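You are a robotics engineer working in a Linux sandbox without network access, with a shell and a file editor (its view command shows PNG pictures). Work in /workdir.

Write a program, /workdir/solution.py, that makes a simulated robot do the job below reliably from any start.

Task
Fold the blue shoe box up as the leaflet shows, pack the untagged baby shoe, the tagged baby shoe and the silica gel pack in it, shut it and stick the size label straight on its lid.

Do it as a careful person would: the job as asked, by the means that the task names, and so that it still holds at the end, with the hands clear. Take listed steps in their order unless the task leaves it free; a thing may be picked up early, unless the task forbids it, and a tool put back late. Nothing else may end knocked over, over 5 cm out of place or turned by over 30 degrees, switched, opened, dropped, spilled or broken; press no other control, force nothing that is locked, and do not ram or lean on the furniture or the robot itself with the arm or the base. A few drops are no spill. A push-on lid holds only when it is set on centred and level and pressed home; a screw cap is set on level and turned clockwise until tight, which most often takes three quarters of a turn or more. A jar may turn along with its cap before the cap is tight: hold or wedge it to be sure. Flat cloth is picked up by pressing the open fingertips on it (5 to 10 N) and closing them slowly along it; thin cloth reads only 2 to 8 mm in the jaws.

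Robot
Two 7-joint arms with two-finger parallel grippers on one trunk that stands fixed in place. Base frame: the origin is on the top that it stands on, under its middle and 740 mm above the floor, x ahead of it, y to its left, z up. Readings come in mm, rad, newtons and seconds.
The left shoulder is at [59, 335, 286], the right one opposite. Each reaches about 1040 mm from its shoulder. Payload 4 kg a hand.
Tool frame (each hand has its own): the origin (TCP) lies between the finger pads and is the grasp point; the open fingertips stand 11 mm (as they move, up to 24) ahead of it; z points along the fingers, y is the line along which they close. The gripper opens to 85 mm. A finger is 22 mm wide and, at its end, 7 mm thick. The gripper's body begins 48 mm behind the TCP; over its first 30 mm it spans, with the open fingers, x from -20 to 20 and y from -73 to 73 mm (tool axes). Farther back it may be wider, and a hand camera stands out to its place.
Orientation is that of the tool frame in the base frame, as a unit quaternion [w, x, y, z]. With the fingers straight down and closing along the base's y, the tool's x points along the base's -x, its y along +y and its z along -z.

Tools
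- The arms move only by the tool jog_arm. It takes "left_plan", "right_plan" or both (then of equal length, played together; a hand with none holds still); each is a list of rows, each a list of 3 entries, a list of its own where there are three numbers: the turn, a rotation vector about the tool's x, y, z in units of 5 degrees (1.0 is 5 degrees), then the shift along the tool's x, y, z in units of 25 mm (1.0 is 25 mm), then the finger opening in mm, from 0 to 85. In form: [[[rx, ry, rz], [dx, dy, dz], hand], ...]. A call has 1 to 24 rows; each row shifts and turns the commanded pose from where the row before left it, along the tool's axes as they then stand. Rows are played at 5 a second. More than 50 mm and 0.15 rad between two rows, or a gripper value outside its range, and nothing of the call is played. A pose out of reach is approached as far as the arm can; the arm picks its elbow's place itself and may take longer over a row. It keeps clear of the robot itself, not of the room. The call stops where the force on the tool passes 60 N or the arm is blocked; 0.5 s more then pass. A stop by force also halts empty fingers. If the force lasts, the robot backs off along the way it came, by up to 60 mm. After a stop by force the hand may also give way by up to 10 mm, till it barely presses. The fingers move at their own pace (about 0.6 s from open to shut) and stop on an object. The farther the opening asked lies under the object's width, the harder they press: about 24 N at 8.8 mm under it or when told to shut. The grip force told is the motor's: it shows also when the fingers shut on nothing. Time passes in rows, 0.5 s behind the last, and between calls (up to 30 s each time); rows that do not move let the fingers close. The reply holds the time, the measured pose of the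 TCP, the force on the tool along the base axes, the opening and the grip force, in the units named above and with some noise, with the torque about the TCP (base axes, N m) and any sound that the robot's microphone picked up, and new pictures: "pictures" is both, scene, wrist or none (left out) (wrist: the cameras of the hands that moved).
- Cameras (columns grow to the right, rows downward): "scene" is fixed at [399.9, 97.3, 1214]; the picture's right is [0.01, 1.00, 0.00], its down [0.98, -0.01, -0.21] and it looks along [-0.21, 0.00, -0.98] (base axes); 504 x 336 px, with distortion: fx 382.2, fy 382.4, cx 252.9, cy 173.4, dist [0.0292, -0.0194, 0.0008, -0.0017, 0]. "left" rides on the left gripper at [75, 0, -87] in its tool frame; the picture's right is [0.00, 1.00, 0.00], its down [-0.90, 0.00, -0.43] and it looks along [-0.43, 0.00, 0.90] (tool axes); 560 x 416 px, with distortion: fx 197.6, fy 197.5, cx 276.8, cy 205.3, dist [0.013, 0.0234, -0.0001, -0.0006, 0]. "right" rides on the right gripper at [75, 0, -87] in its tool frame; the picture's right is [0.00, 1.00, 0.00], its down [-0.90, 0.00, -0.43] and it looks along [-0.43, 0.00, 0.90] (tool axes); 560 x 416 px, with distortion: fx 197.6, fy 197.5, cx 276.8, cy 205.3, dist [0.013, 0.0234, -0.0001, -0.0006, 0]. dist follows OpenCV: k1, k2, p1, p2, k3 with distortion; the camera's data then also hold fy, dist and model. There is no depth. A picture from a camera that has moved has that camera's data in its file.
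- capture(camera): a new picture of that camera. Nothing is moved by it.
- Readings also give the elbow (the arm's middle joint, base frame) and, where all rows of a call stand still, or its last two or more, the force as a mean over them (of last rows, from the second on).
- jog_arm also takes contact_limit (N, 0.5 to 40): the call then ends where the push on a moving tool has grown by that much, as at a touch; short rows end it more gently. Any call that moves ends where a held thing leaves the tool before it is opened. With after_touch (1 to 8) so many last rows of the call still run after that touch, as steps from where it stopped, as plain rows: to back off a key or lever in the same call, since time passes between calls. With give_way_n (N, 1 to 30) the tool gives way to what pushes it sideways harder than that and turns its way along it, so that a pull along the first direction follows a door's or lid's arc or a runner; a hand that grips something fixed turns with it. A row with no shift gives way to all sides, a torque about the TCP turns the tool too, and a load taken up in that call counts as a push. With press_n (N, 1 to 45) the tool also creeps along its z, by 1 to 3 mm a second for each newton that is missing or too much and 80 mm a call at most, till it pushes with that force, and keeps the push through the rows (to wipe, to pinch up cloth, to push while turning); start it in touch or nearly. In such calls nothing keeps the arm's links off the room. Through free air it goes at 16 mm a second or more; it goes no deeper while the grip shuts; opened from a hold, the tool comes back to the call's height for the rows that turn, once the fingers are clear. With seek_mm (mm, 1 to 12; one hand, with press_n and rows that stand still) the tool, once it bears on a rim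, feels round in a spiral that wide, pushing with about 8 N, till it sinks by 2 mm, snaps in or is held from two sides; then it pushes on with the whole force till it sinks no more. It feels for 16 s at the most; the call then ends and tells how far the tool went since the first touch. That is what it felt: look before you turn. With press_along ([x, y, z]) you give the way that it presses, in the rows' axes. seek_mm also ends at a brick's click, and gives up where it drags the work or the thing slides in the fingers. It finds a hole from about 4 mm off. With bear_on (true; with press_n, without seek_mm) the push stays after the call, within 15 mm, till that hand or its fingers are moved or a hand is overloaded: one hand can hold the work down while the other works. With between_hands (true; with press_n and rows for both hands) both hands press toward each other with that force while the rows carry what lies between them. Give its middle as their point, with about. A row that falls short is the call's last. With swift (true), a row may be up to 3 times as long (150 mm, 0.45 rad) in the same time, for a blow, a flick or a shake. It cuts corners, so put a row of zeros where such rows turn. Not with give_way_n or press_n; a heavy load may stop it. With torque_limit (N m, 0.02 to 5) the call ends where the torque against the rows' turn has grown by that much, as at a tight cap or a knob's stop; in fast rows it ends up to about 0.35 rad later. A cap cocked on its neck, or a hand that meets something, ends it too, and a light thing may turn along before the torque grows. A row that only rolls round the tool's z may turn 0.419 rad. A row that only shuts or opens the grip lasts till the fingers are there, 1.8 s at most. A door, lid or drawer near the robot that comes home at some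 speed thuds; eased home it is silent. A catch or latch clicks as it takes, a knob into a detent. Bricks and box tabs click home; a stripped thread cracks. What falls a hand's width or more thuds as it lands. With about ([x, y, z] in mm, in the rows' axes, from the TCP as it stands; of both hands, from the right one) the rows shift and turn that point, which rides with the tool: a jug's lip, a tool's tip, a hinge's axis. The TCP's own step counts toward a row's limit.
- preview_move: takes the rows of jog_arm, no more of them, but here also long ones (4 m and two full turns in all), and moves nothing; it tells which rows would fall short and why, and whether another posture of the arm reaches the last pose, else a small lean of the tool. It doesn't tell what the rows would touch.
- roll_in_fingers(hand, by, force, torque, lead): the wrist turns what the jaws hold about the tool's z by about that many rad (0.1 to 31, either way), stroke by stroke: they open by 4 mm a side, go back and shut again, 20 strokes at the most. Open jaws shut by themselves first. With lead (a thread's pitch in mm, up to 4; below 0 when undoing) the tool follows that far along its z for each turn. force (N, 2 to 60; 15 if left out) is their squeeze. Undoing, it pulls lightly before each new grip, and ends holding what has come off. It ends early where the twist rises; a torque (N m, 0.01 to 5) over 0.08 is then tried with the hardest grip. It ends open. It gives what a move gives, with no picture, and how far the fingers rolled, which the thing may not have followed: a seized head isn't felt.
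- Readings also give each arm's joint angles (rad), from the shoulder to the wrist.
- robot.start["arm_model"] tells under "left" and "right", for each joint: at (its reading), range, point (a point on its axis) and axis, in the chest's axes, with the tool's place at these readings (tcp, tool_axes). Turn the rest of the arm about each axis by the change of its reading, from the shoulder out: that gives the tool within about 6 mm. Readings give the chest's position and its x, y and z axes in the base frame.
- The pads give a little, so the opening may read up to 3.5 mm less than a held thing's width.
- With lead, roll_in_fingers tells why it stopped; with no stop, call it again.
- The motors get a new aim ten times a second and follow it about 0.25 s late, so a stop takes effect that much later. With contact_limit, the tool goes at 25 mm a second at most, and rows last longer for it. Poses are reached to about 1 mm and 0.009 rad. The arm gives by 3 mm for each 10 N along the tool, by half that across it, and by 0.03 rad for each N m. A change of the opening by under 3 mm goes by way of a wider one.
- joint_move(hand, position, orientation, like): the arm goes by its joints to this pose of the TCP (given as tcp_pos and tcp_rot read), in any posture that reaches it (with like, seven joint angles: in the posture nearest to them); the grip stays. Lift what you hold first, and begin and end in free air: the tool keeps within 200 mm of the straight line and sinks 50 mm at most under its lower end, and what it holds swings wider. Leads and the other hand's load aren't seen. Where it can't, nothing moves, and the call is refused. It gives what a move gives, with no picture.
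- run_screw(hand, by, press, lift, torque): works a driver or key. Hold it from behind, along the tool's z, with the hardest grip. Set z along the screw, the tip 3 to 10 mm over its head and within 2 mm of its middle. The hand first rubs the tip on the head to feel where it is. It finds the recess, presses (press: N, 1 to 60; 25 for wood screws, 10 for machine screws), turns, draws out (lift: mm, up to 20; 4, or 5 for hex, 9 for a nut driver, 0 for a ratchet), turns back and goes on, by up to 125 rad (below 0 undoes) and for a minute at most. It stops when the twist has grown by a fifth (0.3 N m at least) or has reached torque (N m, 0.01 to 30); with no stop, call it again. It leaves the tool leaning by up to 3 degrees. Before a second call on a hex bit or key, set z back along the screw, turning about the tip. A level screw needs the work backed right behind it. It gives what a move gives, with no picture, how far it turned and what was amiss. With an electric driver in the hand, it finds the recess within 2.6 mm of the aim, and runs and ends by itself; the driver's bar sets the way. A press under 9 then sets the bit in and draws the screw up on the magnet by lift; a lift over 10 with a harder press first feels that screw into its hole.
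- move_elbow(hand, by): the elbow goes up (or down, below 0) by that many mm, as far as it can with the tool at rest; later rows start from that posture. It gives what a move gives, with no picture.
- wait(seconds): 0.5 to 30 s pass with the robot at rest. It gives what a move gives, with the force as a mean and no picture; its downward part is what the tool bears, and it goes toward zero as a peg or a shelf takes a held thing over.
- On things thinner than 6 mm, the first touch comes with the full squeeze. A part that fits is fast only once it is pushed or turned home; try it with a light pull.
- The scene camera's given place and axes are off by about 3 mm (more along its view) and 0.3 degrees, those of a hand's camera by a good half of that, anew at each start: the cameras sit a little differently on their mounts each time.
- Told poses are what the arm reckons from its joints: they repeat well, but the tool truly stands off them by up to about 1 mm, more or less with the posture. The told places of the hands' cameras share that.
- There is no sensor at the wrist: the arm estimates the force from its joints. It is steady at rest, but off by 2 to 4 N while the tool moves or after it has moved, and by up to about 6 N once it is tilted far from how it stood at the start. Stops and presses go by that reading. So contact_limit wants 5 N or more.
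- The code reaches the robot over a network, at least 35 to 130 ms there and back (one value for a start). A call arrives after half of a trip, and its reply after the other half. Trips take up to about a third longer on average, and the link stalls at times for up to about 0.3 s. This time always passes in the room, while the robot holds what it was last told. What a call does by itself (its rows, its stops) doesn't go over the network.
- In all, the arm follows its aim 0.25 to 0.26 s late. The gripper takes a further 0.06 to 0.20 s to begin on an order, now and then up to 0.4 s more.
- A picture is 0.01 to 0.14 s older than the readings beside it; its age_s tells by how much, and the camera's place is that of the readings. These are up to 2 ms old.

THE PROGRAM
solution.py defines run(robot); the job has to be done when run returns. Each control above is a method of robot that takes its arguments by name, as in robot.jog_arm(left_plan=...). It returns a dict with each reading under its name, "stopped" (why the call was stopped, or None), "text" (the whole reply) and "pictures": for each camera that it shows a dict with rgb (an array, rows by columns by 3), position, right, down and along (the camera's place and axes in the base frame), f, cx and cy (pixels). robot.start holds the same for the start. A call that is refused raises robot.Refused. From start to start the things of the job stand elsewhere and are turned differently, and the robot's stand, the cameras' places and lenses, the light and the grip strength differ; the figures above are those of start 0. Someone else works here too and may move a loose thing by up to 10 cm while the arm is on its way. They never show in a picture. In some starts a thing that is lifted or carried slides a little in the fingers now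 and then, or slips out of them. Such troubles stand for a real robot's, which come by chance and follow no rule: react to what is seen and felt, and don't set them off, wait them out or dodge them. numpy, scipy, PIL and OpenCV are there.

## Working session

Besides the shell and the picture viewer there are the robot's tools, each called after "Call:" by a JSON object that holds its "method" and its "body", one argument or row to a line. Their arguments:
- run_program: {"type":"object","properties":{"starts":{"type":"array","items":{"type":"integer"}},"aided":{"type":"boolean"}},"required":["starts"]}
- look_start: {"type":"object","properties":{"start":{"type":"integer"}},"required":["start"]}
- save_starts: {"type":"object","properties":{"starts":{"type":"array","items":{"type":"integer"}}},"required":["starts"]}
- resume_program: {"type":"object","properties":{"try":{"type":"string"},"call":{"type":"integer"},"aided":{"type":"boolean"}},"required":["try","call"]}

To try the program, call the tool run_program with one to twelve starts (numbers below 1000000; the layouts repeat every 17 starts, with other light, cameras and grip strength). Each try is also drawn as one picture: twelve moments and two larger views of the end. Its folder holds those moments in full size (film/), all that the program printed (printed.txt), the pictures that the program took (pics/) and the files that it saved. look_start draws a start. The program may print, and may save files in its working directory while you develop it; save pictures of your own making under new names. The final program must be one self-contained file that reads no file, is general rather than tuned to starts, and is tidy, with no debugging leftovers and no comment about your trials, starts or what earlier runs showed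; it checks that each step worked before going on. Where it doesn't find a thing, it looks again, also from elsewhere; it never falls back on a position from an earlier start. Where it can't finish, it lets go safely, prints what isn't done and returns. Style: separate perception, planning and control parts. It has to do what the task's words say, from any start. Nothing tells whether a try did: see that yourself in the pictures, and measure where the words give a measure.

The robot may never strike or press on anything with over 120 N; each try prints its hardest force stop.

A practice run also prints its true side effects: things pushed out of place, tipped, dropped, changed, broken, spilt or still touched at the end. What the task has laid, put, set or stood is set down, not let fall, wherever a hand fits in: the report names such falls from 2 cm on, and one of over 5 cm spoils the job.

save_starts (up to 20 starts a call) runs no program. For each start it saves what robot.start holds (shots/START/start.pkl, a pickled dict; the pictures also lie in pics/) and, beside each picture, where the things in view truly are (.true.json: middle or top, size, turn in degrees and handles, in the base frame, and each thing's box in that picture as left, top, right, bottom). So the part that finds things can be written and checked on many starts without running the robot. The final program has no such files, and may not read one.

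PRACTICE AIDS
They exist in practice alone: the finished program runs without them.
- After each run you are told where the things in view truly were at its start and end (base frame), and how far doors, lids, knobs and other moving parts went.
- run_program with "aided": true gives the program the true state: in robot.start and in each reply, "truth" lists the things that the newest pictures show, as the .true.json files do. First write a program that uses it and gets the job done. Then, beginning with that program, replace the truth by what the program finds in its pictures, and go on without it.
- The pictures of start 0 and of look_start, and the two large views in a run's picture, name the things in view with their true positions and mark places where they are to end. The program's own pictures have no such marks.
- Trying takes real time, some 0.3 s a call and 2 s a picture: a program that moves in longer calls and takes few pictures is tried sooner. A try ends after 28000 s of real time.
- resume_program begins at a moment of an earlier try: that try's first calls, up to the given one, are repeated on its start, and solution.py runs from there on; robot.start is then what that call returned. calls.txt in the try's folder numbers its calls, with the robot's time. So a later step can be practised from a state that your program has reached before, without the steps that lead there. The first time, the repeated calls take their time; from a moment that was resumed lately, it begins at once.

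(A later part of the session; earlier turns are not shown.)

```bash
cd /workdir; sed -n '/== 9/,/== 10/p' runs/064_start66/log.txt | cut -c1-200 | grep -v LOOK; sed -n '/== 9/,$p' runs/064_start35/log.txt | cut -c1-200| grep -v LOOK; sed -n '/== 9/,$p' runs/064_start40/log.txt | cut -c1-240
```

```text
== 9 shut the box call 199 t421
 201 t425 fold_flap> 12 r [ 408. -302.  142.] r30 j0.2/0.3 el47
 204 t434 fold_flap> 36 l [ 145. -202.  321.] r-92 j-0.3/-0.4 el44
 207 t437 fold_flap 7 r e[ 0.4 -0.8 -0.5] F[-1. -1. -1.] w9.5 r31
 208 t440 fold_flap 8 l e[ 0.7 -1.  -1.2] F[-2.  1.  1.] w2.9 r-85
 210 t450 fold_flap 32 l e[ 2.  -1.1 -1.8] F[-1.  1. -1.] w30.1 r-98
 211 t452 fold_flap 5 r e[ 0.7 -1.   0.1] F[-1. -2. -1.] w23.6 r30
  TIGHT shut_lid travel left reach 47 at 0/14 [ 225. -145.  316.] [302. -19.  96.] roll 178 at 4
 212 t458 shut_lid> 14 r [ 362. -448.  235.] r2 j0.5/0.7 el78 l [ 122. -163.  235.] r14 j0.8/1.2 el171
 215 t462 shut_lid 8 r e[ 0.1 -0.6 -0. ] F[-1.  1.  1.] w2.9 r5 l e[ 0.8 -1.4 -1.9] F[-2. -0. -1.] w2.9 r16
  TIGHT shut_lid  left reach 135 at 13/23 [ 236. -196.  176.] [577.  61.  87.] roll 175 at 4
 216 t467 shut_lid 23 r e[ 0.2 -1.3 -0.6] F[-2. -4. -0.] w2.9 r26 l e[ 0.6 -1.1 -0.3] F[1. 0. 3.] w3.2 r-144
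 217 t469 shut_lid 7 r e[-0.3 -1.  -0.2] F[-0. -1. -0.] w20.0 r34
 218 t474 shut_lid 20 r e[-0.2 -0.8 -0.8] F[0. 1. 1.] w85.1 r-23
 219 t476 shut_lid 7 l e[ 1.4 -1.8 -2.6] F[ 1. -1. -0.] w20.0 r-137
 220 t483 shut_lid 18 l e[ 0.5 -0.8 -1. ] F[-3.  3.  2.] w0.0 r-91
 222 t489 shut_lid 27 r e[-0.3 -0.5  0.2] F[1. 1. 5.] w85.1 r-53
 225 t495 shut_lid 22 r e[ 0.1 -1.6 -0.6] F[-2.  0. -1.] w85.1 r24
 226 t496 shut_lid 4 l e[ 0.9 -1.6 -1.7] F[-2.  1. -1.] w0.0 r-91
 227 t500 view_box> 14 l [ 234. -106.  241.] r-85 j-0.6/-1.0 el153 r [ 433. -357.  241.] r12 j0.4/0.5 el38
 231 t502 shut_lid> 5 r [ 348. -222.  171.] r23 j0.2/0.3 el18
 232 t507 shut_lid 18 r e[ 0.1 -0.7  0.2] F[-0. -0. -0.] w85.1 r23
 233 t509 view_box> 6 l [ 236. -107.  241.] r-47 j-0.5/-0.8 el116 r [ 436. -357.  241.] r14 j0.4/0.5 el43
  INBOX untag [-24.   32.7 -90. ] z[3.0, 65.0] tilt0 tagge [-23.  -27.8 -91. ] z[3.0, 65.0] tilt0 silic [70.2 -2.8 90. ] z[3.0, 28.0] tilt0
== 10 stick the label on call 235 t509
== 9 shut the box call 224 t488
 226 t492 fold_flap> 12 r [ 408. -301.  142.] r21 j0.0/0.0 el1
 229 t502 fold_flap> 36 l [ 144. -204.  321.] r-92 j-0.2/-0.3 el34
 232 t505 fold_flap 7 r e[ 0.8 -0.7  1.2] F[ 1.  0. -0.] w9.6 r20
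 233 t509 fold_flap 8 l e[ 1.2  0.5 -0.3] F[ 2. -2.  2.] w2.9 r-87
 235 t519 fold_flap 32 l e[ 1.6  0.4 -1.3] F[0. 1. 2.] w30.1 r-99
 236 t521 fold_flap 5 r e[ 1.  -0.3  2.1] F[ 0.  1. -1.] w23.7 r21
  TIGHT shut_lid travel left reach 46 at 0/14 [ 224. -146.  316.] [301. -19.  95.] roll 177 at 4
 237 t526 shut_lid> 14 r [ 362. -448.  235.] r-5 j0.3/0.4 el40 l [ 121. -164.  235.] r14 j0.8/1.3 el179
 240 t530 shut_lid 8 r e[ 0.3 -0.6  1.1] F[0. 2. 0.] w2.9 r-3 l e[ 0.8  0.7 -1.8] F[ 2. -0.  2.] w2.9 r17
  TIGHT shut_lid  left reach 137 at 13/23 [ 234. -194.  176.] [575.  61.  87.] roll 175 at 4
 241 t536 shut_lid 23 r e[ 1.1 -1.6  1.2] F[-0.  2.  1.] w2.9 r17 l e[ 0.4  0.  -1.4] F[2. 1. 1.] w2.9 r-145
 242 t538 shut_lid 7 r e[ 0.5 -1.4  1.2] F[ 0.  1. -0.] w20.0 r25
 243 t543 shut_lid 20 r e[ 0.7 -1.3  0.7] F[-0.  1.  2.] w85.1 r-23
 244 t545 shut_lid 8 l e[ 1.5  0.3 -2.8] F[ 0. -0.  1.] w20.0 r-137
   ! 245 ['left hand out of reach, approached as far as the arm can: row 20 (row 20: joint 5, 7 at its end (1 is at the shoulder); short by 3.0 mm and 0.14 rad)']
 245 t551 shut_lid 29 l e[0. 0. 0.] F[-1.  0.  2.] w0.0 r-175
  TROUBLE OutOfReach('a pose was out of reach of the left hand') ['shut', 'shut_lid', 'move', '<lambda>', '_', 'play']
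  state#76 {'lt': 78, 'lbe': 90, 'front': 89, 'lid': 42, 'rw': 88, 'flap': 56, 'li': 102, 'rt': 83, 'lo': 90, 'lw': 88, 'back': 87}
   ! 249 ['left hand out of reach, approached as far as the arm can: row 11 (row 11: joint 5, 7 at its end (1 is at the shoulder); short by 21.0 mm and 0.0 rad)']
 249 t556 let_go 13 l e[0. 0. 0.] F[-1. -1.  0.] w52.8 r-174
 250 t562 let_go 14 r e[-0.  -1.5  1.6] F[-1.  1.  1.] w85.1 r-47
== 9 shut the box call 230 t487
 233 t496 fold_flap> 27 r [143. 203. 321.] r92 j-0.4/-0.5 el52
 235 t500 fold_flap> 11 l [406. 303. 142.] r-34 j0.3/0.5 el73
  LOOK#78 fold_flap moved[-0.5  0.1  0.1] err[-0.5  1.8  0.2] q0.96 n503 0.3s front=89/89 back=83/- rfe=90/90 rbe=88/90 ro=89/90 rt=89/87 ri=90/92 lfe=90/- lbe=89/- lo=90/- lt=91/- li=90/- 
 238 t503 fold_flap 7 l e[ 0.2  0.1 -0.6] F[-0. -1.  3.] w9.5 r-36
 239 t506 fold_flap 8 r e[-0.7  0.7  0.1] F[-1.  1. -1.] w2.8 r85
 241 t516 fold_flap 32 r e[-1.   1.  -0.5] F[ 3.  2. -3.] w30.0 r97
 242 t518 fold_flap 5 l e[-0.8  0.1 -0.1] F[-1. -2.  2.] w22.7 r-34
  TIGHT shut_lid travel right reach 46 at 0/14 [222. 145. 316.] [301. -19. -96.] roll 178 at 4
 243 t524 shut_lid> 14 l [358. 448. 235.] r-6 j0.6/0.9 el99 r [119. 162. 235.] r-15 j0.8/1.2 el171
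  LOOK#80 shut_lid moved[ 0.1 -0.  -0.5] err[ 0.9  0.2 -0.4] q0.94 n358 0.5s front=90/- back=80/- flap?=51/56 rfe=90/- rbe=90/90 ro=91/90 rt=90/86 ri=90/- lfe=90/- lbe=89/90 lo=92/90 lt=90/85 li=90/- 
 246 t528 shut_lid 8 l e[-0.8  0.8 -0.6] F[ 0. -0.  1.] w2.8 r-10 r e[-0.6  1.1 -0.8] F[-1.  2. -1.] w3.1 r-17
  TIGHT shut_lid  right reach 138 at 13/23 [233. 194. 176.] [574.  61. -87.] roll 175 at 4
 247 t533 shut_lid 23 l e[-0.2 -0.5 -0.7] F[ 0. -2.  2.] w2.8 r-30 r e[-0.7  0.8 -0.6] F[ 0.  1. -1.] w2.8 r145
 248 t535 shut_lid 7 l e[-1.2 -0.1 -0.3] F[-2. -1.  3.] w19.9 r-37
 249 t540 shut_lid 20 l e[-0.8 -0.3 -1. ] F[-2.  2.  1.] w85.1 r26
 250 t542 shut_lid 7 r e[-0.7  0.2 -0.5] F[ 0.  2. -0.] w19.9 r136
 251 t548 shut_lid 18 r e[-0.5  2.3 -0.6] F[-0.  3.  2.] w0.0 r91
 253 t555 shut_lid 27 l e[-0.7  0.5  0.2] F[-1.  2.  4.] w85.1 r51
  LOOK#82 shut_lid moved[-0.2  0.   0.8] err[-0.1 -0.4 -0.6] q0.98 n410 0.6s front=89/89 back=88/87 lid?=70/72 flap?=98/100 rfe=90/90 rbe=90/- rw=88/89 ro=90/- rt=90/86 ri=90/- lfe=88/- lbe=90/90 lw=89/89 lo=90/- lt=90/- li=90/- 
 256 t561 shut_lid 22 l e[-0.9  0.1 -0.8] F[-1. -1.  2.] w85.1 r-24
 257 t562 shut_lid 4 r e[-0.7  0.6 -0.9] F[ 1. -1. -2.] w0.0 r91
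 258 t566 view_box> 14 l [430. 354. 241.] r-14 j0.5/0.6 el44 r [227. 107. 241.] r84 j-0.6/-1.0 el152
  LOOK#84 shut_lid moved[0.1 0.1 0. ] err[ 0.8  0.3 -0.5](old) q0.99 n508 0.4s front=90/- back=87/- lid=90/94 flap=86/- rfe=86/- rbe=86/- rw=89/88 ro=91/90 rt=90/85 ri=90/95 lfe=89/90 lbe=90/- lw=89/89 lo=91/90 lt=90/84 li=90/95 
 262 t568 shut_lid> 6 l [340. 221. 171.] r-23 j0.3/0.3 el19
 263 t572 shut_lid 18 l e[-0.9  0.4 -1.2] F[-3. -1.  0.] w85.1 r-24
 264 t575 view_box> 6 l [430. 354. 241.] r-13 j0.5/0.6 el43 r [227. 107. 241.] r45 j-0.5/-0.8 el114
  LOOK#86 shut_lid moved[-0.2  0.3  0. ] err[ 0.6  0.6 -0.5](old) q0.99 n563 0.4s front=90/- back=88/- lid?=93/95 flap=87/- rfe=90/- rbe=90/90 rw=89/88 ro=90/90 rt=90/85 ri=90/95 lfe=86/90 lbe=90/90 lw=89/89 lo=91/90 lt=90/84 li=90/96 
  INBOX untag [25.3 30.8 91. ] z[3.0, 65.0] tilt0 tagge [ 21.6 -31.4  92. ] z[3.0, 65.0] tilt0 silic [-71.4  -2.5  -2. ] z[3.0, 28.0] tilt0
== 10 stick the label on call 266 t575
  PLAN choose_label_hold (('left', 0, 45), ('left', 0, 45), np.float64(0.0)) 0s
 267 t581 come_to> 23 l [380. 642. 163.] r40 j0.4/1.0 el146 r [ 400. -600.  330.] r0 j0.1/0.1 el6
  SEE#88 size label True (array([286.1, 624.5, 100.7]), array([ 0.5, -0.2, -0.3])) ([286.0, 624.0, 75.0], 101.0, 0)
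 269 t582 come_to> 1 l [381. 642. 163.] r40 j0.4/1.0 el145 r [ 400. -600.  330.] r0 j0.1/0.1 el6
 270 t584 peel_label 2 l e[-0.  -0.8 -0. ] F[-2. -3.  1.] w31.6 r40
  NEAR#89 size label q0.80 n143 [ 0.3 -1.3  0.2] [-0.5  0.2  0.3]
 273 t589 peel_label 19 l e[-2.7  1.7 -4.9] F[-3.  1. -8.] w0.3 r37
 284 t606 peel_label 2 l e[-0.3 -0.1  0.5] F[-0. -2.  0.] w0.3 r36
 286 t609 peel_label 2 l e[-0.4 -0.4 -0.3] F[-0. -2.  1.] w0.3 r36
 288 t611 peel_label 2 l e[-0.1 -0.7  0.2] F[ 0. -2.  1.] w0.3 r36
 290 t614 peel_label 2 l e[-0.2 -0.5  0.1] F[ 1. -2.  1.] w0.3 r36
 292 t616 peel_label 2 l e[-0.3 -0.4 -0.6] F[ 1. -3.  2.] w0.3 r35
 294 t619 peel_label 2 l e[-0.4 -0.2 -0.3] F[ 1. -1.  2.] w0.3 r35
 296 t621 peel_label 2 l e[-0.5 -0.2 -0.4] F[ 1. -2.  1.] w0.3 r35
 298 t624 peel_label 2 l e[-0.7 -0.4 -0.4] F[ 0. -2.  1.] w0.3 r35
 300 t626 peel_label 2 l e[-0.4 -0.4 -0.1] F[-1. -2.  1.] w0.3 r35
 302 t629 peel_label 1 l e[-0.7 -0.5  0.5] F[-1. -2.  1.] w0.3 r35
 304 t632 peel_label 2 l e[-0.9 -0.1 -0.5] F[-1. -1.  2.] w0.3 r35
 306 t634 peel_label 2 l e[-0.3 -0.4 -0.3] F[-1. -2.  2.] w0.3 r35
 308 t637 peel_label 2 l e[-0.4 -0.4 -0.3] F[-1. -2.  1.] w0.3 r35
 310 t639 peel_label 2 l e[-0.6 -0.6 -0.4] F[-2. -0.  0.] w0.3 r35
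 311 t640 peel_label 1 l e[-0.6  0.2 -0.4] F[-2. -1.  0.] w0.3 r34
  PLAN choose_label_hold (('left', 0, 45), ('left', 0, 45), np.float64(0.0)) 0s
 312 t644 hold_label_over_lid> 10 l [347. 241. 175.] r50 j0.5/0.9 el166 r [ 400. -600.  330.] r0 j0.1/0.1 el6
   ? 313 right hand would fall short: row 10, 11, 12, 13, 14, 15, 16 (row 10: the arm would meet the other arm; short by 76.0 mm and 0.192 rad; no clear posture reaches the last p
   ? 314 right hand would fall short: row 10, 11, 12, 13, 14, 15, 16 (row 10: the arm would meet the other arm; short by 52.0 mm and 0.175 rad; no clear posture reaches the last p
   ? 315 right hand would fall short: row 10, 11, 12, 13, 14, 15 (row 10: the arm would meet the other arm; short by 66.0 mm and 0.175 rad; no clear posture reaches the last pose 
   ? 316 right hand would fall short: row 10, 11, 12, 13, 14, 15, 16 (row 10: the arm would meet the other arm; short by 11.0 mm and 0.035 rad; no clear posture reaches the last p
   ? 317 right hand would fall short: row 9, 10, 11, 12, 13 (row 9: the arm would meet the other arm; short by 78.0 mm and 0.262 rad; no clear posture reaches the last pose from h
   ? 318 right hand would fall short: row 9, 10, 11, 12, 13 (row 9: the arm would meet the other arm; short by 45.0 mm and 0.175 rad; no clear posture reaches the last pose from h
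   ? 319 right hand would fall short: row 18, 19, 20, 21, 22, 23, 24 (row 18: the arm would meet the other arm; short by 10.0 mm and 0.035 rad; no clear posture reaches the last p
   ? 320 right hand would fall short: row 9, 10, 11, 12, 13 (row 9: the arm would meet the other arm; short by 36.0 mm and 0.122 rad; no clear posture reaches the last pose from h
   ? 321 right hand would fall short: row 9, 10, 11, 12, 13 (row 9: the arm would meet the other arm; short by 7.0 mm and 0.035 rad; no clear posture reaches the last pose from he
   ? 322 right hand would fall short: row 10, 11, 12, 13, 14 (row 10: the arm would meet the other arm; short by 59.0 mm and 0.175 rad; no clear posture reaches the last pose from
   ? 323 right hand would fall short: row 9, 10, 11, 12, 13 (row 9: the arm would meet the other arm; short by 23.0 mm and 0.07 rad; no clear posture reaches the last pose from he
   ? 324 right hand would fall short: row 10, 11, 12, 13, 14, 15 (row 10: the arm would meet the other arm; short by 62.0 mm and 0.175 rad; no clear posture reaches the last pose 
   ? 325 right hand would fall short: row 11, 12, 13, 14, 15, 16, 17, 18 (row 11: the arm would meet the other arm; short by 37.0 mm and 0.14 rad; no clear posture reaches the las
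   ? 326 right hand would fall short: row 11, 12, 13, 14, 15, 16, 17 (row 11: the arm would meet the other arm; short by 74.0 mm and 0.279 rad; no clear posture reaches the last p
   ? 327 right hand would fall short: row 13, 14, 15, 16, 17, 18, 19, 20 (row 13: the arm would meet the other arm; short by 24.0 mm and 0.105 rad; no clear posture reaches the la
   ? 328 right hand would fall short: row 13, 14, 15, 16, 17, 18, 19, 20 (row 13: the arm would meet the other arm; short by 29.0 mm and 0.14 rad; no clear posture reaches the las
   ? 329 right hand would fall short: row 11, 12, 13, 14, 15, 16, 17 (row 11: the arm would meet the other arm; short by 44.0 mm and 0.192 rad; no clear posture reaches the last p
   ? 330 right hand would fall short: row 12, 13, 14, 15, 16, 17 (row 12: the arm would meet the other arm; short by 49.0 mm and 0.244 rad; no clear posture reaches the last pose 
   ? 331 right hand would fall short: row 11, 12, 13, 14, 15, 16, 17, 18, 19 (row 11: the arm would meet the other arm; short by 7.0 mm and 0.035 rad; no clear posture reaches the
   ? 332 right hand would fall short: row 14, 15, 16, 17, 18, 19, 20, 21, 22 (row 14: the arm would meet the other arm; short by 14.0 mm and 0.07 rad; no clear posture reaches the
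   ? 333 right hand would fall short: row 12, 13, 14, 15, 16, 17, 18, 19, 20 (row 12: the arm would meet the other arm; short by 19.0 mm and 0.07 rad; no clear posture reaches the
   ? 334 right hand would fall short: row 12, 13, 14, 15, 16, 17, 18, 19 (row 12: the arm would meet the other arm; short by 6.0 mm and 0.035 rad; no clear posture reaches the las
   ? 335 right hand would fall short: row 13, 14, 15, 16, 17, 18, 19 (row 13: the arm would meet the other arm; short by 32.0 mm and 0.175 rad; no clear posture reaches the last p
   ? 336 right hand would fall short: row 11, 12, 13, 14, 15, 16, 17, 18 (row 11: the arm would meet the other arm; short by 50.0 mm and 0.209 rad; no clear posture reaches the la
   ? 337 right hand would fall short: row 10, 11, 12, 13, 14, 15 (row 10: the arm would meet the other arm; short by 76.0 mm and 0.227 rad; no clear posture reaches the last pose 
   ? 338 right hand would fall short: row 10, 11, 12, 13, 14, 15, 16, 17 (row 10: the arm would meet the other arm; short by 4.0 mm and 0.017 rad; no clear posture reaches the las
   ? 339 right hand would fall short: row 12, 13, 14, 15, 16, 17, 18 (row 12: the arm would meet the other arm; short by 73.0 mm and 0.279 rad; no clear posture reaches the last p
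   ? 340 right hand would fall short: row 12, 13, 14, 15, 16, 17, 18 (row 12: the arm would meet the other arm; short by 32.0 mm and 0.14 rad; no clear posture reaches the last po
   ? 341 right hand would fall short: row 10, 11, 12, 13, 14, 15 (row 10: the arm would meet the other arm; short by 62.0 mm and 0.244 rad; no clear posture reaches the last pose 
   ? 342 right hand would fall short: row 10, 11, 12, 13, 14, 15 (row 10: the arm would meet the other arm; short by 19.0 mm and 0.087 rad; no clear posture reaches the last pose 
   ? 343 right hand would fall short: row 16, 17, 18, 19, 20, 21 (row 16: the arm would meet the other arm; short by 23.0 mm and 0.035 rad; no clear posture reaches the last pose 
   ? 344 right hand would fall short: row 16, 17, 18, 19, 20, 21 (row 16: the arm would meet the other arm; short by 29.0 mm and 0.052 rad; no clear posture reaches the last pose 
   ? 345 right hand would fall short: row 17, 18, 19, 20, 21, 22, 23 (row 17: the arm would meet the other arm; short by 24.0 mm and 0.035 rad; no clear posture reaches the last p
   ? 346 right hand would fall short: row 9, 10, 11, 12, 13, 14 (row 9: the arm would meet the other arm; short by 13.0 mm and 0.017 rad; no clear posture reaches the last pose fr
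   ? 347 right hand would fall short: row 9, 10, 11, 12, 13 (row 9: the arm would meet the other arm; short by 64.0 mm and 0.122 rad; no clear posture reaches the last pose from h
   ? 348 right hand would fall short: row 9, 10, 11, 12, 13 (row 9: the arm would meet the other arm; short by 44.0 mm and 0.07 rad; no clear posture reaches the last pose from he
   ? 349 right hand would fall short: row 8, 9, 10, 11, 12, 13 (row 8: the arm would meet the other arm; short by 60.0 mm and 0.157 rad; no clear posture reaches the last pose fro
   ? 350 right hand would fall short: row 8, 9, 10, 11, 12, 13, 14 (row 8: the arm would meet the other arm; short by 12.0 mm and 0.035 rad; no clear posture reaches the last pose
   ? 351 right hand would fall short: row 9, 10, 11, 12, 13, 14, 15 (row 9: the arm would meet the other arm; short by 13.0 mm and 0.035 rad; no clear posture reaches the last pos
   ? 352 right hand would fall short: row 9, 10, 11, 12, 13, 14, 15 (row 9: the arm would meet the other arm; short by 67.0 mm and 0.14 rad; no clear posture reaches the last pose
   ? 353 right hand would fall short: row 13, 14, 15, 16, 17, 18, 19, 20 (row 13: the arm would meet the other arm; short by 48.0 mm and 0.192 rad; no clear posture reaches the la
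   ? 354 right hand would fall short: row 13, 14, 15, 16, 17, 18, 19, 20 (row 13: the arm would meet the other arm; short by 45.0 mm and 0.192 rad; no clear posture reaches the la
   ? 355 right hand would fall short: row 11, 12, 13, 14, 15, 16, 17 (row 11: the arm would meet the other arm; short by 66.0 mm and 0.227 rad; no clear posture reaches the last p
   ? 356 right hand would fall short: row 11, 12, 13, 14, 15, 16, 17, 18 (row 11: the arm would meet the other arm; short by 65.0 mm and 0.227 rad; no clear posture reaches the la
   ? 357 right hand would fall short: row 11, 12, 13, 14, 15, 16, 17, 18 (row 11: the arm would meet the other arm; short by 56.0 mm and 0.227 rad; no clear posture reaches the la
   ? 358 right hand would fall short: row 10, 11, 12, 13, 14, 15, 16, 17 (row 10: the arm would meet the other arm; short by 27.0 mm and 0.105 rad; no clear posture reaches the la
   ? 359 right hand would fall short: row 9, 10, 11, 12, 13, 14, 15, 16 (row 9: the arm would meet the other arm; short by 12.0 mm and 0.035 rad; no clear posture reaches the last
   ? 360 right hand would fall short: row 11, 12, 13, 14, 15, 16, 17, 18 (row 11: the arm would meet the other arm; short by 41.0 mm and 0.105 rad; no clear posture reaches the la
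   ? 361 right hand would fall short: row 10, 11, 12, 13, 14, 15, 16 (row 10: the arm would meet the other arm; short by 66.0 mm and 0.175 rad; no clear posture reaches the last p
   ? 362 right hand would fall short: row 11, 12, 13, 14, 15, 16, 17, 18 (row 11: the arm would meet the other arm; short by 37.0 mm and 0.07 rad; no clear posture reaches the las
   ? 363 right hand would fall short: row 8, 9, 10, 11, 12, 13 (row 8: the arm would meet the other arm; short by 19.0 mm and 0.052 rad; no clear posture reaches the last pose fro
   ? 364 right hand would fall short: row 9, 10, 11, 12, 13, 14 (row 9: the arm would meet the other arm; short by 81.0 mm and 0.209 rad; no clear posture reaches the last pose fr
   ? 365 right hand would fall short: row 11, 12, 13, 14, 15, 16, 17, 18 (row 11: the arm would meet the other arm; short by 33.0 mm and 0.035 rad; no clear posture reaches the la
   ? 366 right hand would fall short: row 9, 10, 11, 12, 13, 14, 15, 16 (row 9: the arm would meet the other arm; short by 4.0 mm and 0.0 rad; no clear posture reaches the last po
   ? 367 right hand would fall short: row 9, 10, 11, 12, 13, 14, 15, 16 (row 9: the arm would meet the other arm; short by 10.0 mm and 0.017 rad; no clear posture reaches the last
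   ? 368 right hand would fall short: row 9, 10, 11, 12, 13 (row 9: the arm would meet the other arm; short by 70.0 mm and 0.087 rad; no clear posture reaches the last pose from h
   ? 369 right hand would fall short: row 11, 12, 13, 14, 15, 16, 17, 18 (row 11: the arm would meet the other arm; short by 4.0 mm and 0.0 rad; no clear posture reaches the last 
   ? 370 right hand would fall short: row 10, 11, 12, 13, 14, 15, 16 (row 10: the arm would meet the other arm; short by 31.0 mm and 0.035 rad; no clear posture reaches the last p
   ? 371 right hand would fall short: row 9, 10, 11, 12, 13, 14, 15 (row 9: the arm would meet the other arm; short by 40.0 mm and 0.07 rad; no clear posture reaches the last pose
   ? 372 right hand would fall short: row 10, 11, 12, 13, 14, 15, 16 (row 10: the arm would meet the other arm; short by 54.0 mm and 0.07 rad; no clear posture reaches the last po
   ? 373 right hand would fall short: row 10, 11, 12, 13, 14, 15, 16 (row 10: the arm would meet the other arm; short by 54.0 mm and 0.087 rad; no clear posture reaches the last p
   ? 374 right hand would fall short: row 10, 11, 12, 13, 14, 15 (row 10: the arm would meet the other arm; short by 62.0 mm and 0.087 rad; no clear posture reaches the last pose 
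   ? 375 right hand would fall short: row 16, 17, 18, 19, 20, 21, 22, 23 (row 16: the arm would meet the other arm; short by 37.0 mm and 0.07 rad; no clear posture reaches the las
   ? 376 right hand would fall short: row 9, 10, 11, 12, 13 (row 9: the arm would meet the other arm; short by 47.0 mm and 0.07 rad; no clear posture reaches the last pose from he
   ? 377 right hand would fall short: row 8, 9, 10, 11, 12, 13 (row 8: the arm would meet the other arm; short by 45.0 mm and 0.052 rad; no clear posture reaches the last pose fro
   ? 378 right hand would fall short: row 8, 9, 10, 11, 12, 13, 14 (row 8: the arm would meet the other arm; short by 13.0 mm and 0.017 rad; no clear posture reaches the last pose
   ? 379 right hand would fall short: row 10, 11, 12, 13, 14, 15 (row 10: the arm would meet the other arm; short by 82.0 mm and 0.07 rad; no clear posture reaches the last pose f
   ? 380 right hand would fall short: row 9, 10, 11, 12, 13, 14, 15 (row 9: the arm would meet the other arm; short by 38.0 mm and 0.035 rad; no clear posture reaches the last pos
   ? 381 right hand would fall short: row 8, 9, 10, 11, 12, 13 (row 8: the arm would meet the other arm; short by 35.0 mm and 0.07 rad; no clear posture reaches the last pose from
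   ? 382 right hand would fall short: row 9, 10, 11, 12, 13, 14 (row 9: the arm would meet the other arm; short by 67.0 mm and 0.14 rad; no clear posture reaches the last pose fro
   ? 383 right hand would fall short: row 9, 10, 11, 12, 13, 14, 15 (row 9: the arm would meet the other arm; short by 15.0 mm and 0.035 rad; no clear posture reaches the last pos
   ? 384 right hand would fall short: row 9, 10, 11, 12, 13, 14, 15 (row 9: the arm would meet the other arm; short by 67.0 mm and 0.122 rad; no clear posture reaches the last pos
   ? 385 right hand would fall short: row 15, 16, 17, 18, 19, 20, 21 (row 15: the arm would meet the other arm; short by 5.0 mm and 0.017 rad; no clear posture reaches the last po
   ? 386 right hand would fall short: row 15, 16, 17, 18, 19, 20, 21 (row 15: the arm would meet the other arm; short by 15.0 mm and 0.052 rad; no clear posture reaches the last p
   ? 387 right hand would fall short: row 17, 18, 19, 20, 21, 22, 23, 24 (row 17: the arm would meet the other arm; short by 37.0 mm and 0.105 rad; no clear posture reaches the la
   ? 388 right hand would fall short: row 10, 11, 12, 13, 14 (row 10: the arm would meet the other arm; short by 78.0 mm and 0.192 rad; no clear posture reaches the last pose from
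   ? 389 right hand would fall short: row 9, 10, 11, 12, 13 (row 9: the arm would meet the other arm; short by 61.0 mm and 0.175 rad; no clear posture reaches the last pose from h
   ? 390 right hand would fall short: row 9, 10, 11, 12, 13 (row 9: the arm would meet the other arm; short by 17.0 mm and 0.035 rad; no clear posture reaches the last pose from h
   ? 391 right hand would fall short: row 8, 9, 10, 11, 12, 13 (row 8: the arm would meet the other arm; short by 25.0 mm and 0.017 rad; no clear posture reaches the last pose fro
   ? 392 right hand would fall short: row 9, 10, 11, 12, 13, 14 (row 9: the arm would meet the other arm; short by 64.0 mm and 0.035 rad; no clear posture reaches the last pose fr
   ? 393 right hand would fall short: row 9, 10, 11, 12, 13, 14, 15 (row 9: the arm would meet the other arm; short by 17.0 mm and 0.017 rad; no clear posture reaches the last pos
   ? 394 right hand would fall short: row 9, 10, 11, 12, 13, 14, 15 (row 9: the arm would meet the other arm; short by 52.0 mm and 0.017 rad; no clear posture reaches the last pos
   ? 395 right hand would fall short: row 8, 9, 10, 11, 12, 13 (row 8: the arm would meet the other arm; short by 21.0 mm and 0.035 rad; no clear posture reaches the last pose fro
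   ? 396 right hand would fall short: row 9, 10, 11, 12, 13, 14 (row 9: the arm would meet the other arm; short by 84.0 mm and 0.122 rad; no clear posture reaches the last pose fr
   ? 397 right hand would fall short: row 9, 10, 11, 12, 13, 14, 15 (row 9: the arm would meet the other arm; short by 15.0 mm and 0.017 rad; no clear posture reaches the last pos
   ? 398 right hand would fall short: row 9, 10, 11, 12, 13, 14, 15 (row 9: the arm would meet the other arm; short by 63.0 mm and 0.087 rad; no clear posture reaches the last pos
 400 t655 begin_afresh 1 r e[-0.7  0.4 -1.8] F[0. 1. 0.] w84.8 r0
  UNWIND right begin_afresh [-0.6  0.3  0.1  1.4 -0.   1.4  0. ] [-0.6  0.3  0.1  1.4 -0.   1.4  0. ]
 404 t660 begin_afresh 10 l e[-2.6 -0.7  0.2] F[-3.  1.  0.] w0.3 r-17
  UNWIND left begin_afresh [-0.   0.4  1.   1.5 -0.3  1.5  0.3] [-0.6  0.3  0.1  1.4 -0.   1.4  0. ]
 407 t669 hold_label_over_lid> 10 l [347. 241. 175.] r82 j-0.0/-0.1 el15 r [ 400. -600.  330.] r0 j0.1/0.1 el6
   ? 408 right hand would fall short: row 24 (row 24: the arm would meet the other arm; short by 40.0 mm and 0.122 rad; no clear posture reaches the last pose from here; it does w
   ? 409 right hand would fall short: row 12, 13 (row 12: the arm would meet the other arm; short by 18.0 mm and 0.052 rad; no clear posture reaches the last pose from here; it do
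   ? 410 right hand would fall short: row 8, 9, 10, 11, 12, 13 (row 8: the arm would meet the other arm; short by 4.0 mm and 0.017 rad; no clear posture reaches the last pose from
   ? 411 right hand would fall short: row 15, 16, 17, 18, 19, 20, 21, 22, 23, 24 (row 15: the arm would meet the other arm; short by 12.0 mm and 0.035 rad; no clear posture reache
   ? 412 right hand would fall short: row 10, 11, 12, 13, 14 (row 10: the arm would meet the other arm; short by 6.0 mm and 0.017 rad; no clear posture reaches the last pose from 
   ? 413 right hand would fall short: row 9, 10, 11, 12, 13, 14 (row 9: the arm would meet the other arm; short by 39.0 mm and 0.122 rad; no clear posture reaches the last pose fr
   ! 415 ['stopped in row 24 (left hand): the force on the tool passed its limit at 60 N (the readings are from after the stop) (hand on the other arm); the commanded pose is now the measured one']
 416 t676 hold_label_over_lid> 24 r [325. 152. 266.] r53 j-0.5/-0.7 el86
  TROUBLE Blocked('a hand was blocked') ['label', 'stick_label', 'hold_label_over_lid', 'come_to_dab', '<lambda>', '_', 'play']
  state#90 {'li': 96, 'back': 87, 'ri': 95, 'rw': 88, 'front': 89, 'ro': 90, 'rfe': 90, 'lo': 90, 'lid': 95, 'lw': 89, 'rt': 85, 'flap': 84, 'lt': 84}
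   ! 420 ["stopped in row 8 (left hand): the force on the tool changed by as much as was asked (hand on the other arm); the commanded pose now lies on the row's line, as far along as the tool got"]
 421 t680 let_go 13 l e[ 0.7  5.8 -5.2] F[  3.  10. -10.] w54.0 r81
   ! 422 ['right hand out of reach, approached as far as the arm can: row 13 (row 13: the arm would meet the other arm; short by 7.0 mm and 0.0 rad)']
   ! 423 ['right hand out of reach, approached as far as the arm can: row 1 (row 1: the arm would meet the other arm; short by 6.0 mm and 0.0 rad)']
 423 t687 let_go 13 r e[0. 0. 0.] F[ 2.  2. -0.] w84.8 r58
```

```bash
cd /workdir; sed -n '/^SHOULDER\|^def wrist_and/,/^PANELS\|^# =====/p' p/a_geometry.py | head -90; cat p/c1_room.py; sed -n '/def choose_backstop/,$p' p/c4_handling.py
```

```text
SHOULDER = {'left': np.array([59., 335., 286.]), 'right': np.array([59., -335., 286.])}
UPPER_ARM, FOREARM, WRIST_TO_TCP = 420.8, 314.4, 309.5
STAND_RODS = [(np.array(one, float), np.array(two, float), radius) for one, two, radius in (
    ((60, 330, 0), (60, 330, 300), 48), ((60, -330, 0), (60, -330, 300), 48),
    ((0, 0, 0), (0, 0, 40), 50), ((0, 0, 100), (-125, 0, 600), 25))]
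FRONT, BACK = -90, 90                      # azimuths in the box's frame


class Trouble(Exception):
    """A step did not work."""


class OutOfReach(Trouble):
    """An arm fell well short of a pose."""

    def __init__(self, hand):
        super().__init__(f'a pose was out of reach of the {hand} hand')
        self.hand = hand


class Blocked(Trouble):
    """A move was stopped by force."""


class Slipped(Trouble):
    """A carried thing has left the fingers."""


def vec(*values):
    return np.array(values, float)


def sin(angle):
    return math.sin(math.radians(angle))


def cos(angle):
    return math.cos(math.radians(angle))


def wrap(angle):
    return (angle + 180) % 360 - 180


def norm(vectors):
    return np.linalg.norm(vectors, axis=-1)


def by_cost(entry):
    return entry[0]


def other(hand):
    return 'left' if hand == 'right' else 'right'


def outward(side):
    """The azimuth that points away from the box on this side."""
    return 90 - 90 * side


def spin(angle):
    return np.array([[cos(angle), -sin(angle), 0], [sin(angle), cos(angle), 0], [0, 0, 1]])


def lean(azimuth, angle):
    """The turn that tips the top of an upright thing toward the azimuth."""
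    tip_over = np.array([[cos(angle), 0, sin(angle)], [0, 1, 0], [-sin(angle), 0, cos(angle)]])
    return spin(azimuth) @ tip_over @ spin(-azimuth)


def down(camera):
    """The tool's orientation with the fingers straight down and its camera toward this azimuth."""
    return spin(camera + 180) @ np.diag([-1., 1., -1.])


def fingertip(width):
    """How far the fingertips stand ahead of the TCP at this opening."""
    return 11.2 + 0.963 * (math.sqrt(56.7 ** 2 - (width / 2 - 5.5) ** 2) - 43)


class Way(NamedTuple):
    """A waypoint: pose of the TCP and opening, reached in at least `rows` rows of at most `step` mm."""
    p: np.ndarray
    R: np.ndarray
    width: float
    step: float = 45
    rows: int = 1

    def opened(self, width, rows=3):

# ======================================================================================
# Planning: free space and routes
# ======================================================================================

class Solids:
    """Things to keep clear of."""

    def __init__(self, blocks=(), rods=(), clutter=None):
        self.blocks = list(blocks)          # (middle, axes, half sizes)
        self.rods = list(rods)              # (one end, other end, radius)
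        self.clutter = clutter              # a TableMap, or None

    def __add__(self, more):
        return Solids(self.blocks + more.blocks, self.rods + more.rods, self.clutter or more.clutter)

    def distance(self, points):
        nearest = np.full(len(points), 1e3) if self.clutter is None else self.clutter.to_clutter(points)
        for middle, axes, half in self.blocks:
            beyond = np.abs((points - middle) @ axes) - half
            nearest = np.minimum(nearest, norm(np.maximum(beyond, 0)) + np.minimum(beyond.max(1), 0))
        for one, two, radius in self.rods:
            share = np.clip((points - one) @ (two - one) / max(1., (two - one) @ (two - one)), 0, 1)
            nearest = np.minimum(nearest, norm(points - one - share[:, None] * (two - one)) - radius)
        return nearest

    def clearance(self, middles, radii=0.):
        return (self.distance(middles) - radii).min()


STAND = Solids([(vec(-19, 0, 99), np.eye(3), vec(81, 25, 9))], STAND_RODS)
TABLE_TOP = Solids([(vec(0, 0, -500), np.eye(3), vec(3000, 3000, 500))])


def thing_solids(name, frame):
    return Solids([(frame.place(middle), spin(frame.yaw), vec(*size) / 2) for middle, size in thing_blocks(name)])


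def box_solids(frame, folds):
    blocks = []
    for name, (R, shift) in panel_poses(folds).items():
        low, high = np.min(PANELS[name][3], 0), np.max(PANELS[name][3], 0)
        blocks.append((frame.place(R @ vec(*(low + high) / 2, CARD / 2) + shift), spin(frame.yaw) @ R,
                       vec(*(high - low), CARD) / 2))
    return Solids(blocks)


def arm_solids(hand, way, elbow=None):
    return Solids(rods=[(middle, middle, radius) for middle, radius in zip(*whole_arm(hand, way, elbow))])


def box_cloud(states):
    """Points on the box's outlines, for each of these sets of crease angles."""
    points = [outline + (np.roll(outline, -1, 0) - outline) * share for folds in states
              for outline in panel_outlines(folds).values() for share in np.arange(8) / 8]
    return thinned(np.vstack(points))[0]


def thinned(points, radii=None):
    """Keep one point in each small cell."""
    radii = np.zeros(len(points)) if radii is None else radii
    _, keep = np.unique(np.round(np.column_stack([points / 12, radii / 6])), axis=0, return_index=True)
    return points[keep], radii[keep]


def tilt_and_yaw(R):
    """An orientation as a turn about a level axis after a turn about the vertical."""
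    axis = np.cross([0, 0, 1], -R[:, 2])
    tilt = axis / max(norm(axis), 1e-9) * math.atan2(norm(axis), -R[2, 2])
    camera = Rotation.from_rotvec(-tilt).apply(R[:, 0])
    return tilt, math.degrees(math.atan2(camera[1], camera[0]))


def swing_round(hand, start, goal, bulge, long_way):
    """Rows that take the wrist round the shoulder from one waypoint to another, turning the hand."""
    (tilt0, yaw0), (tilt1, yaw1) = tilt_and_yaw(start.R), tilt_and_yaw(goal.R)
    turn = wrap(yaw1 - yaw0)
    turn -= math.copysign(360, turn) * long_way
    wrists = [way.p - WRIST_TO_TCP * way.R[:, 2] - SHOULDER[hand] for way in (start, goal)]
    radius = [norm(wrist[:2]) for wrist in wrists]
    heading = [math.degrees(math.atan2(wrist[1], wrist[0])) for wrist in wrists]

    def at(share):
        R = Rotation.from_rotvec(tilt0 + (tilt1 - tilt0) * share).as_matrix() @ down(yaw0 + turn * share)
        out = np.interp(share, [0, 1], radius) + bulge * sin(180 * share)
        p = SHOULDER[hand] + spin(np.interp(share, [0, 1], heading))[:, 0] * out + WRIST_TO_TCP * R[:, 2]
        return Way(vec(p[0], p[1], start.p[2] + (goal.p[2] - start.p[2]) * share), R, goal.width)

    probe = [at(share) for share in np.linspace(0, 1, 17)]
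    effort = np.cumsum([0] + [max(norm(b.p - a.p) / 42, Rotation.from_matrix(a.R.T @ b.R).magnitude() / 0.135, 1e-6)
                              for a, b in zip(probe, probe[1:])])
    shares = np.interp(np.linspace(0, effort[-1], math.ceil(effort[-1]) + 1), effort, np.linspace(0, 1, 17))
    return in_rows(start, [at(share).paced(49) for share in shares[1:]])


def routes(hand, start, roll, goal, solids, other_arm, load=None):
    """Cost and rows of some ways from start to goal, the shortest that is in reach and clear of the solids first.

    `load` holds the middles (tool frame) and radii of spheres round a carried thing, which is kept low.
    """
    def clearances(ways):
        middles, radii = arm_cloud(hand, ways)
        if load is not None:
            middles = np.vstack([middles] + [load[0] @ way.R.T + way.p for way in ways])
            radii = np.concatenate([radii] + [load[1]] * len(ways))
        return vec(solids.clearance(middles, radii), other_arm.clearance(middles, radii))

    def reach(ways):
        p, R = stacked(ways)
        rolls = np.unwrap(np.append(roll, arm_posture(hand, p, R)[2]), period=360)
        return vec(reach_margin(hand, p, R).min(), elbow_lean(hand, p, R).min()), np.abs(rolls[1:]).max()

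    room = np.min([(30, 75), clearances([start]) - 3, clearances([goal]) - 3], 0)
    wanted, unchecked, checked = np.minimum((0, 70), reach([start, goal])[0]), [], []
    for height, bulge in itertools.product((0, 160, 230, 300, 360, 440), (0, 110, 220, -90)):
        if 0 < height <= min(start.p[2], goal.p[2]):
            continue
        one, two = (way.shifted((0, 0, max(0, height - way.p[2]))) for way in (start, goal))
        for long_way in (False, True):
            path = in_rows(start, [one] * int(height > start.p[2])) + swing_round(hand, one, two, bulge, long_way)
            path += in_rows(two, [goal] * int(height > goal.p[2]))
            margins, most_roll = reach(path)
            cost = len(path) + np.maximum(0, wanted - margins) @ (2, 0.1) + 2 * max(0, most_roll - 170)
            unchecked.append((cost + (0 if load is None else max(0, height - 160) / 4), path))
            if most_roll < 170:
                break
    for cost, path in sorted(unchecked, key=by_cost):
        while checked and checked[0][0] <= cost:
            yield checked.pop(0)
        checked = sorted(checked + [(cost + np.maximum(0, room - clearances(path)) @ (3, 1.2), path)], key=by_cost)
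    yield from checked


def gap_between(paths):
    """How near the two arms come while the hands follow their paths together."""
    gaps = []
    for row in range(max(map(len, paths.values()))):
        (one, one_radii), (two, two_radii) = (whole_arm(hand, path[min(row, len(path) - 1)]) for hand, path in paths.items())
        gaps.append((norm(one[:, None] - two) - one_radii[:, None] - two_radii).min())
    return min(gaps)
def choose_backstop(box, folds, side, room):
    """Waypoints (box's frame) that take one hand round the box and set its shut fingers behind the back wall.

    The hand on this side has hold of the lid meanwhile.
    """
    hand, walls = hand_on(box, -side), box_solids(box, folds)
    closer = arm_solids(other(hand), box.way(on_side(side, lid_script().work['take'][-1])))

    def cost(ways, clear):
        placed = [box.way(on_side(side, way)) for way in ways]
        arm, rolls = arm_cloud(hand, placed), np.unwrap(arm_posture(hand, *stacked(placed))[2], period=360)
        return (short(40, arm_margin(hand, *stacked(placed))) + short(np.abs(rolls).max(), 150)
                + short(np.abs(np.diff(rolls)).max(), 18) + short(45, (room + STAND).clearance(*arm))
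                + 4 * short(clear, walls.clearance(*arm)) + 1.5 * short(55, closer.clearance(*arm)))

    stops, choices, start = [], [], on_side(-1, wing_script().work['leave'][-1])
    for camera, azimuth, tilt in itertools.product(range(0, 360, 20), (135, 150, 165, 180), (35, 45, 55)):
        R = lean(azimuth, tilt) @ down(camera)
        stop = tips_at((-20, 73.5 + 11 * abs(R[1, 0]) + 7 * abs(R[1, 1]), 56), R, 0, step=10)
        ways = [stop.shifted((0, 20, 0)).drawn_back(50), stop.shifted((0, 15, 0)), stop]
        stops.append((cost(ways, 0), ways))
    for (effort, ways), u, v, z in itertools.product(sorted(stops, key=by_cost)[:16], (-170, -220), (20, 90), (160, 210, 260)):
        detour = in_rows(start, [start._replace(p=vec(u, -60, z), width=0), ways[0]._replace(p=vec(u, v, z)), ways[0]])
        choices.append((effort + cost(detour, 20) + len(detour) / 4, detour + ways[1:]))
    return [on_side(side, way) for way in min(choices, key=by_cost)[1]]


LID_TOP = 76
LABEL_GRIP = 13                             # the label is held this far inside its free edge
LABEL_OVERHANG = 23                         # this much of it stands out over the feeder
FREE_LENGTH = LABEL_SIZE[1] - LABEL_GRIP


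class LabelHold(NamedTuple):
    """A hand that pinches the label's free edge, leaning away from it. Waypoints are in the label's frame."""
    hand: str
    camera: int
    tilt: int

    def lower_finger(self, out, z, width=0, **pace):
        """The lower fingertip this far outside the label's free edge."""
        R = lean(FRONT, self.tilt) @ down(self.camera)
        return tips_at((0, -LABEL_SIZE[1] / 2 - out, z), R, width, -1 if R[2, 1] > 0 else 1, **pace)

    def above(self):
        return self.lower_finger(45, 135, 32)

    def take(self):
        """The lower finger comes up under the free edge and bends it up until it lies on the pad."""
        slope = 90 - self.tilt

        def under(angle, width, rows=2):
            return self.lower_finger(LABEL_OVERHANG * (cos(angle) - 1) - LABEL_GRIP * cos(slope),
                                     LABEL_HEIGHT + LABEL_OVERHANG * sin(angle) - LABEL_GRIP * sin(slope), width, rows=rows)

        low = under(-14, 32)
        return [low.shifted((0, -32, 0)), low.paced(8), under(0, 32), under(slope / 3, 26), under(slope * 2 / 3, 18),
                under(slope - 5, 10), under(slope - 5, 0, rows=4)]

    def peeled(self, z):
        return self.lower_finger(-LABEL_GRIP - 4 - min(12, (z - 92) * 0.6), z, step=4)

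    def over_lid(self, height=82):
        return self.lower_finger(-LABEL_GRIP - 12, LID_TOP + height)

    def lay(self):
        """The label is swung down about its far edge."""
        return [self.lower_finger(FREE_LENGTH * cos(angle) - LABEL_SIZE[1], LID_TOP + FREE_LENGTH * sin(angle), step=4)
                for angle in (*range(100 - self.tilt, 12, -10), 9)]

    def leave(self):
        return [self.lay()[-1].opened(6), *(self.lower_finger(out, LID_TOP + 9, 6, step=2) for out in (-3, 8, 20)),
                self.lower_finger(60, LID_TOP + 60, 8, step=15)]

    def load(self):
        """Spheres round the held label, in the tool's frame."""
        middles = vec(*itertools.product((-34, 0, 34), (0,), fingertip(0) + vec(5, 35, 65)))
        return middles, np.full(len(middles), 24)


def choose_label_hold(label, box, around, taken=None):
    """How the label is taken off the feeder (unless it has been), how it is held over the lid, and its place there."""
    choices = []
    for hand, camera in [taken[:2]] if taken else itertools.product(HANDS, (0, 180)):
        def best(holds, ways):
            return min(((effort + awkwardness(hand, [frame.way(way) for way in ways(hold)], around), hold, frame)
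                        for effort, hold, frame in holds), key=by_cost)

        taking = best([(45 - tilt, LabelHold(hand, camera, tilt), label) for tilt in (45, 35, 25)],
                      lambda hold: (hold.above(), *hold.take(), hold.peeled(150)))
        laying = best([((55 - tilt) / 2 + turn / 12, LabelHold(hand, camera, tilt), box.frame(Frame(20, 0, turn)))
                       for tilt in (55, 45, 35) for turn in (0, 180)],
                      lambda hold: (hold.over_lid(), *hold.lay(), hold.leave()[-1]))
        choices.append((taking[0] + laying[0], taking[1], laying[1], box.inverse().frame(laying[2])))
    return min(choices, key=by_cost)[1:]


class Dabbing(NamedTuple):
    """The other hand's shut fingers pin the label's far half down and then press it on all over."""
    R: np.ndarray

    def over(self, x, y, height, **pace):
        return tips_at((x, y, LID_TOP + tip_corner(self.R) + height), self.R, 0, **pace)

    def above(self):
        return self.over(0, 45, 20).drawn_back(150)

    def pin(self):
        return [self.over(0, 25, 17), self.over(0, 25, -4, step=6)]

    def dabs(self):
        spots = [(x, y) for row, y in enumerate((36, 12, -12, -36)) for x in (39, 13, -13, -39)[::(-1) ** row]]
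        return [self.over(0, 25, 8, step=6), *(way for spot in spots for way in (
            self.over(*spot, 8), self.over(*spot, -4, step=6), self.over(*spot, -4), self.over(*spot, 8, step=6))), self.above()]


def dabbings(hold, frame, around):
    """Ways of dabbing beside the hand that holds the label, the handiest first."""
    hand, holding = other(hold.hand), [frame.way(way) for way in (hold.over_lid(), *hold.lay()[::2])]
    solids = around + Solids(rods=[(middle, middle, radius) for middle, radius in zip(*hand_cloud(holding))])
    choices = []
    for camera, (azimuth, tilt) in itertools.product(range(0, 360, 30), [(0, 0), *itertools.product(range(0, 360, 30), (12, 25))]):
        dabbing = Dabbing(lean(azimuth, tilt) @ down(camera))
        ways = [frame.way(way) for way in (dabbing.above(), dabbing.over(0, 25, 40))]
        corners = [frame.way(dabbing.over(x, y, 0)) for x in (-39, 39) for y in (-36, 36)]
        gap = min(gap_between({hand: [one], hold.hand: [two]}) for one, two in zip(ways, (holding[0], holding[-1])))
        choices.append((3 * short(45, solids.clearance(*arm_cloud(hand, ways))) + short(60, gap) + tilt / 3
                        + short(25, arm_margin(hand, *stacked(ways + corners))) + short(60, elbow_lean(hand, *stacked(ways)).min()) / 4
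                        + abs(wrap(camera - BACK)) / 20, dabbing))
    return [dabbing for _, dabbing in sorted(choices, key=by_cost)]
```

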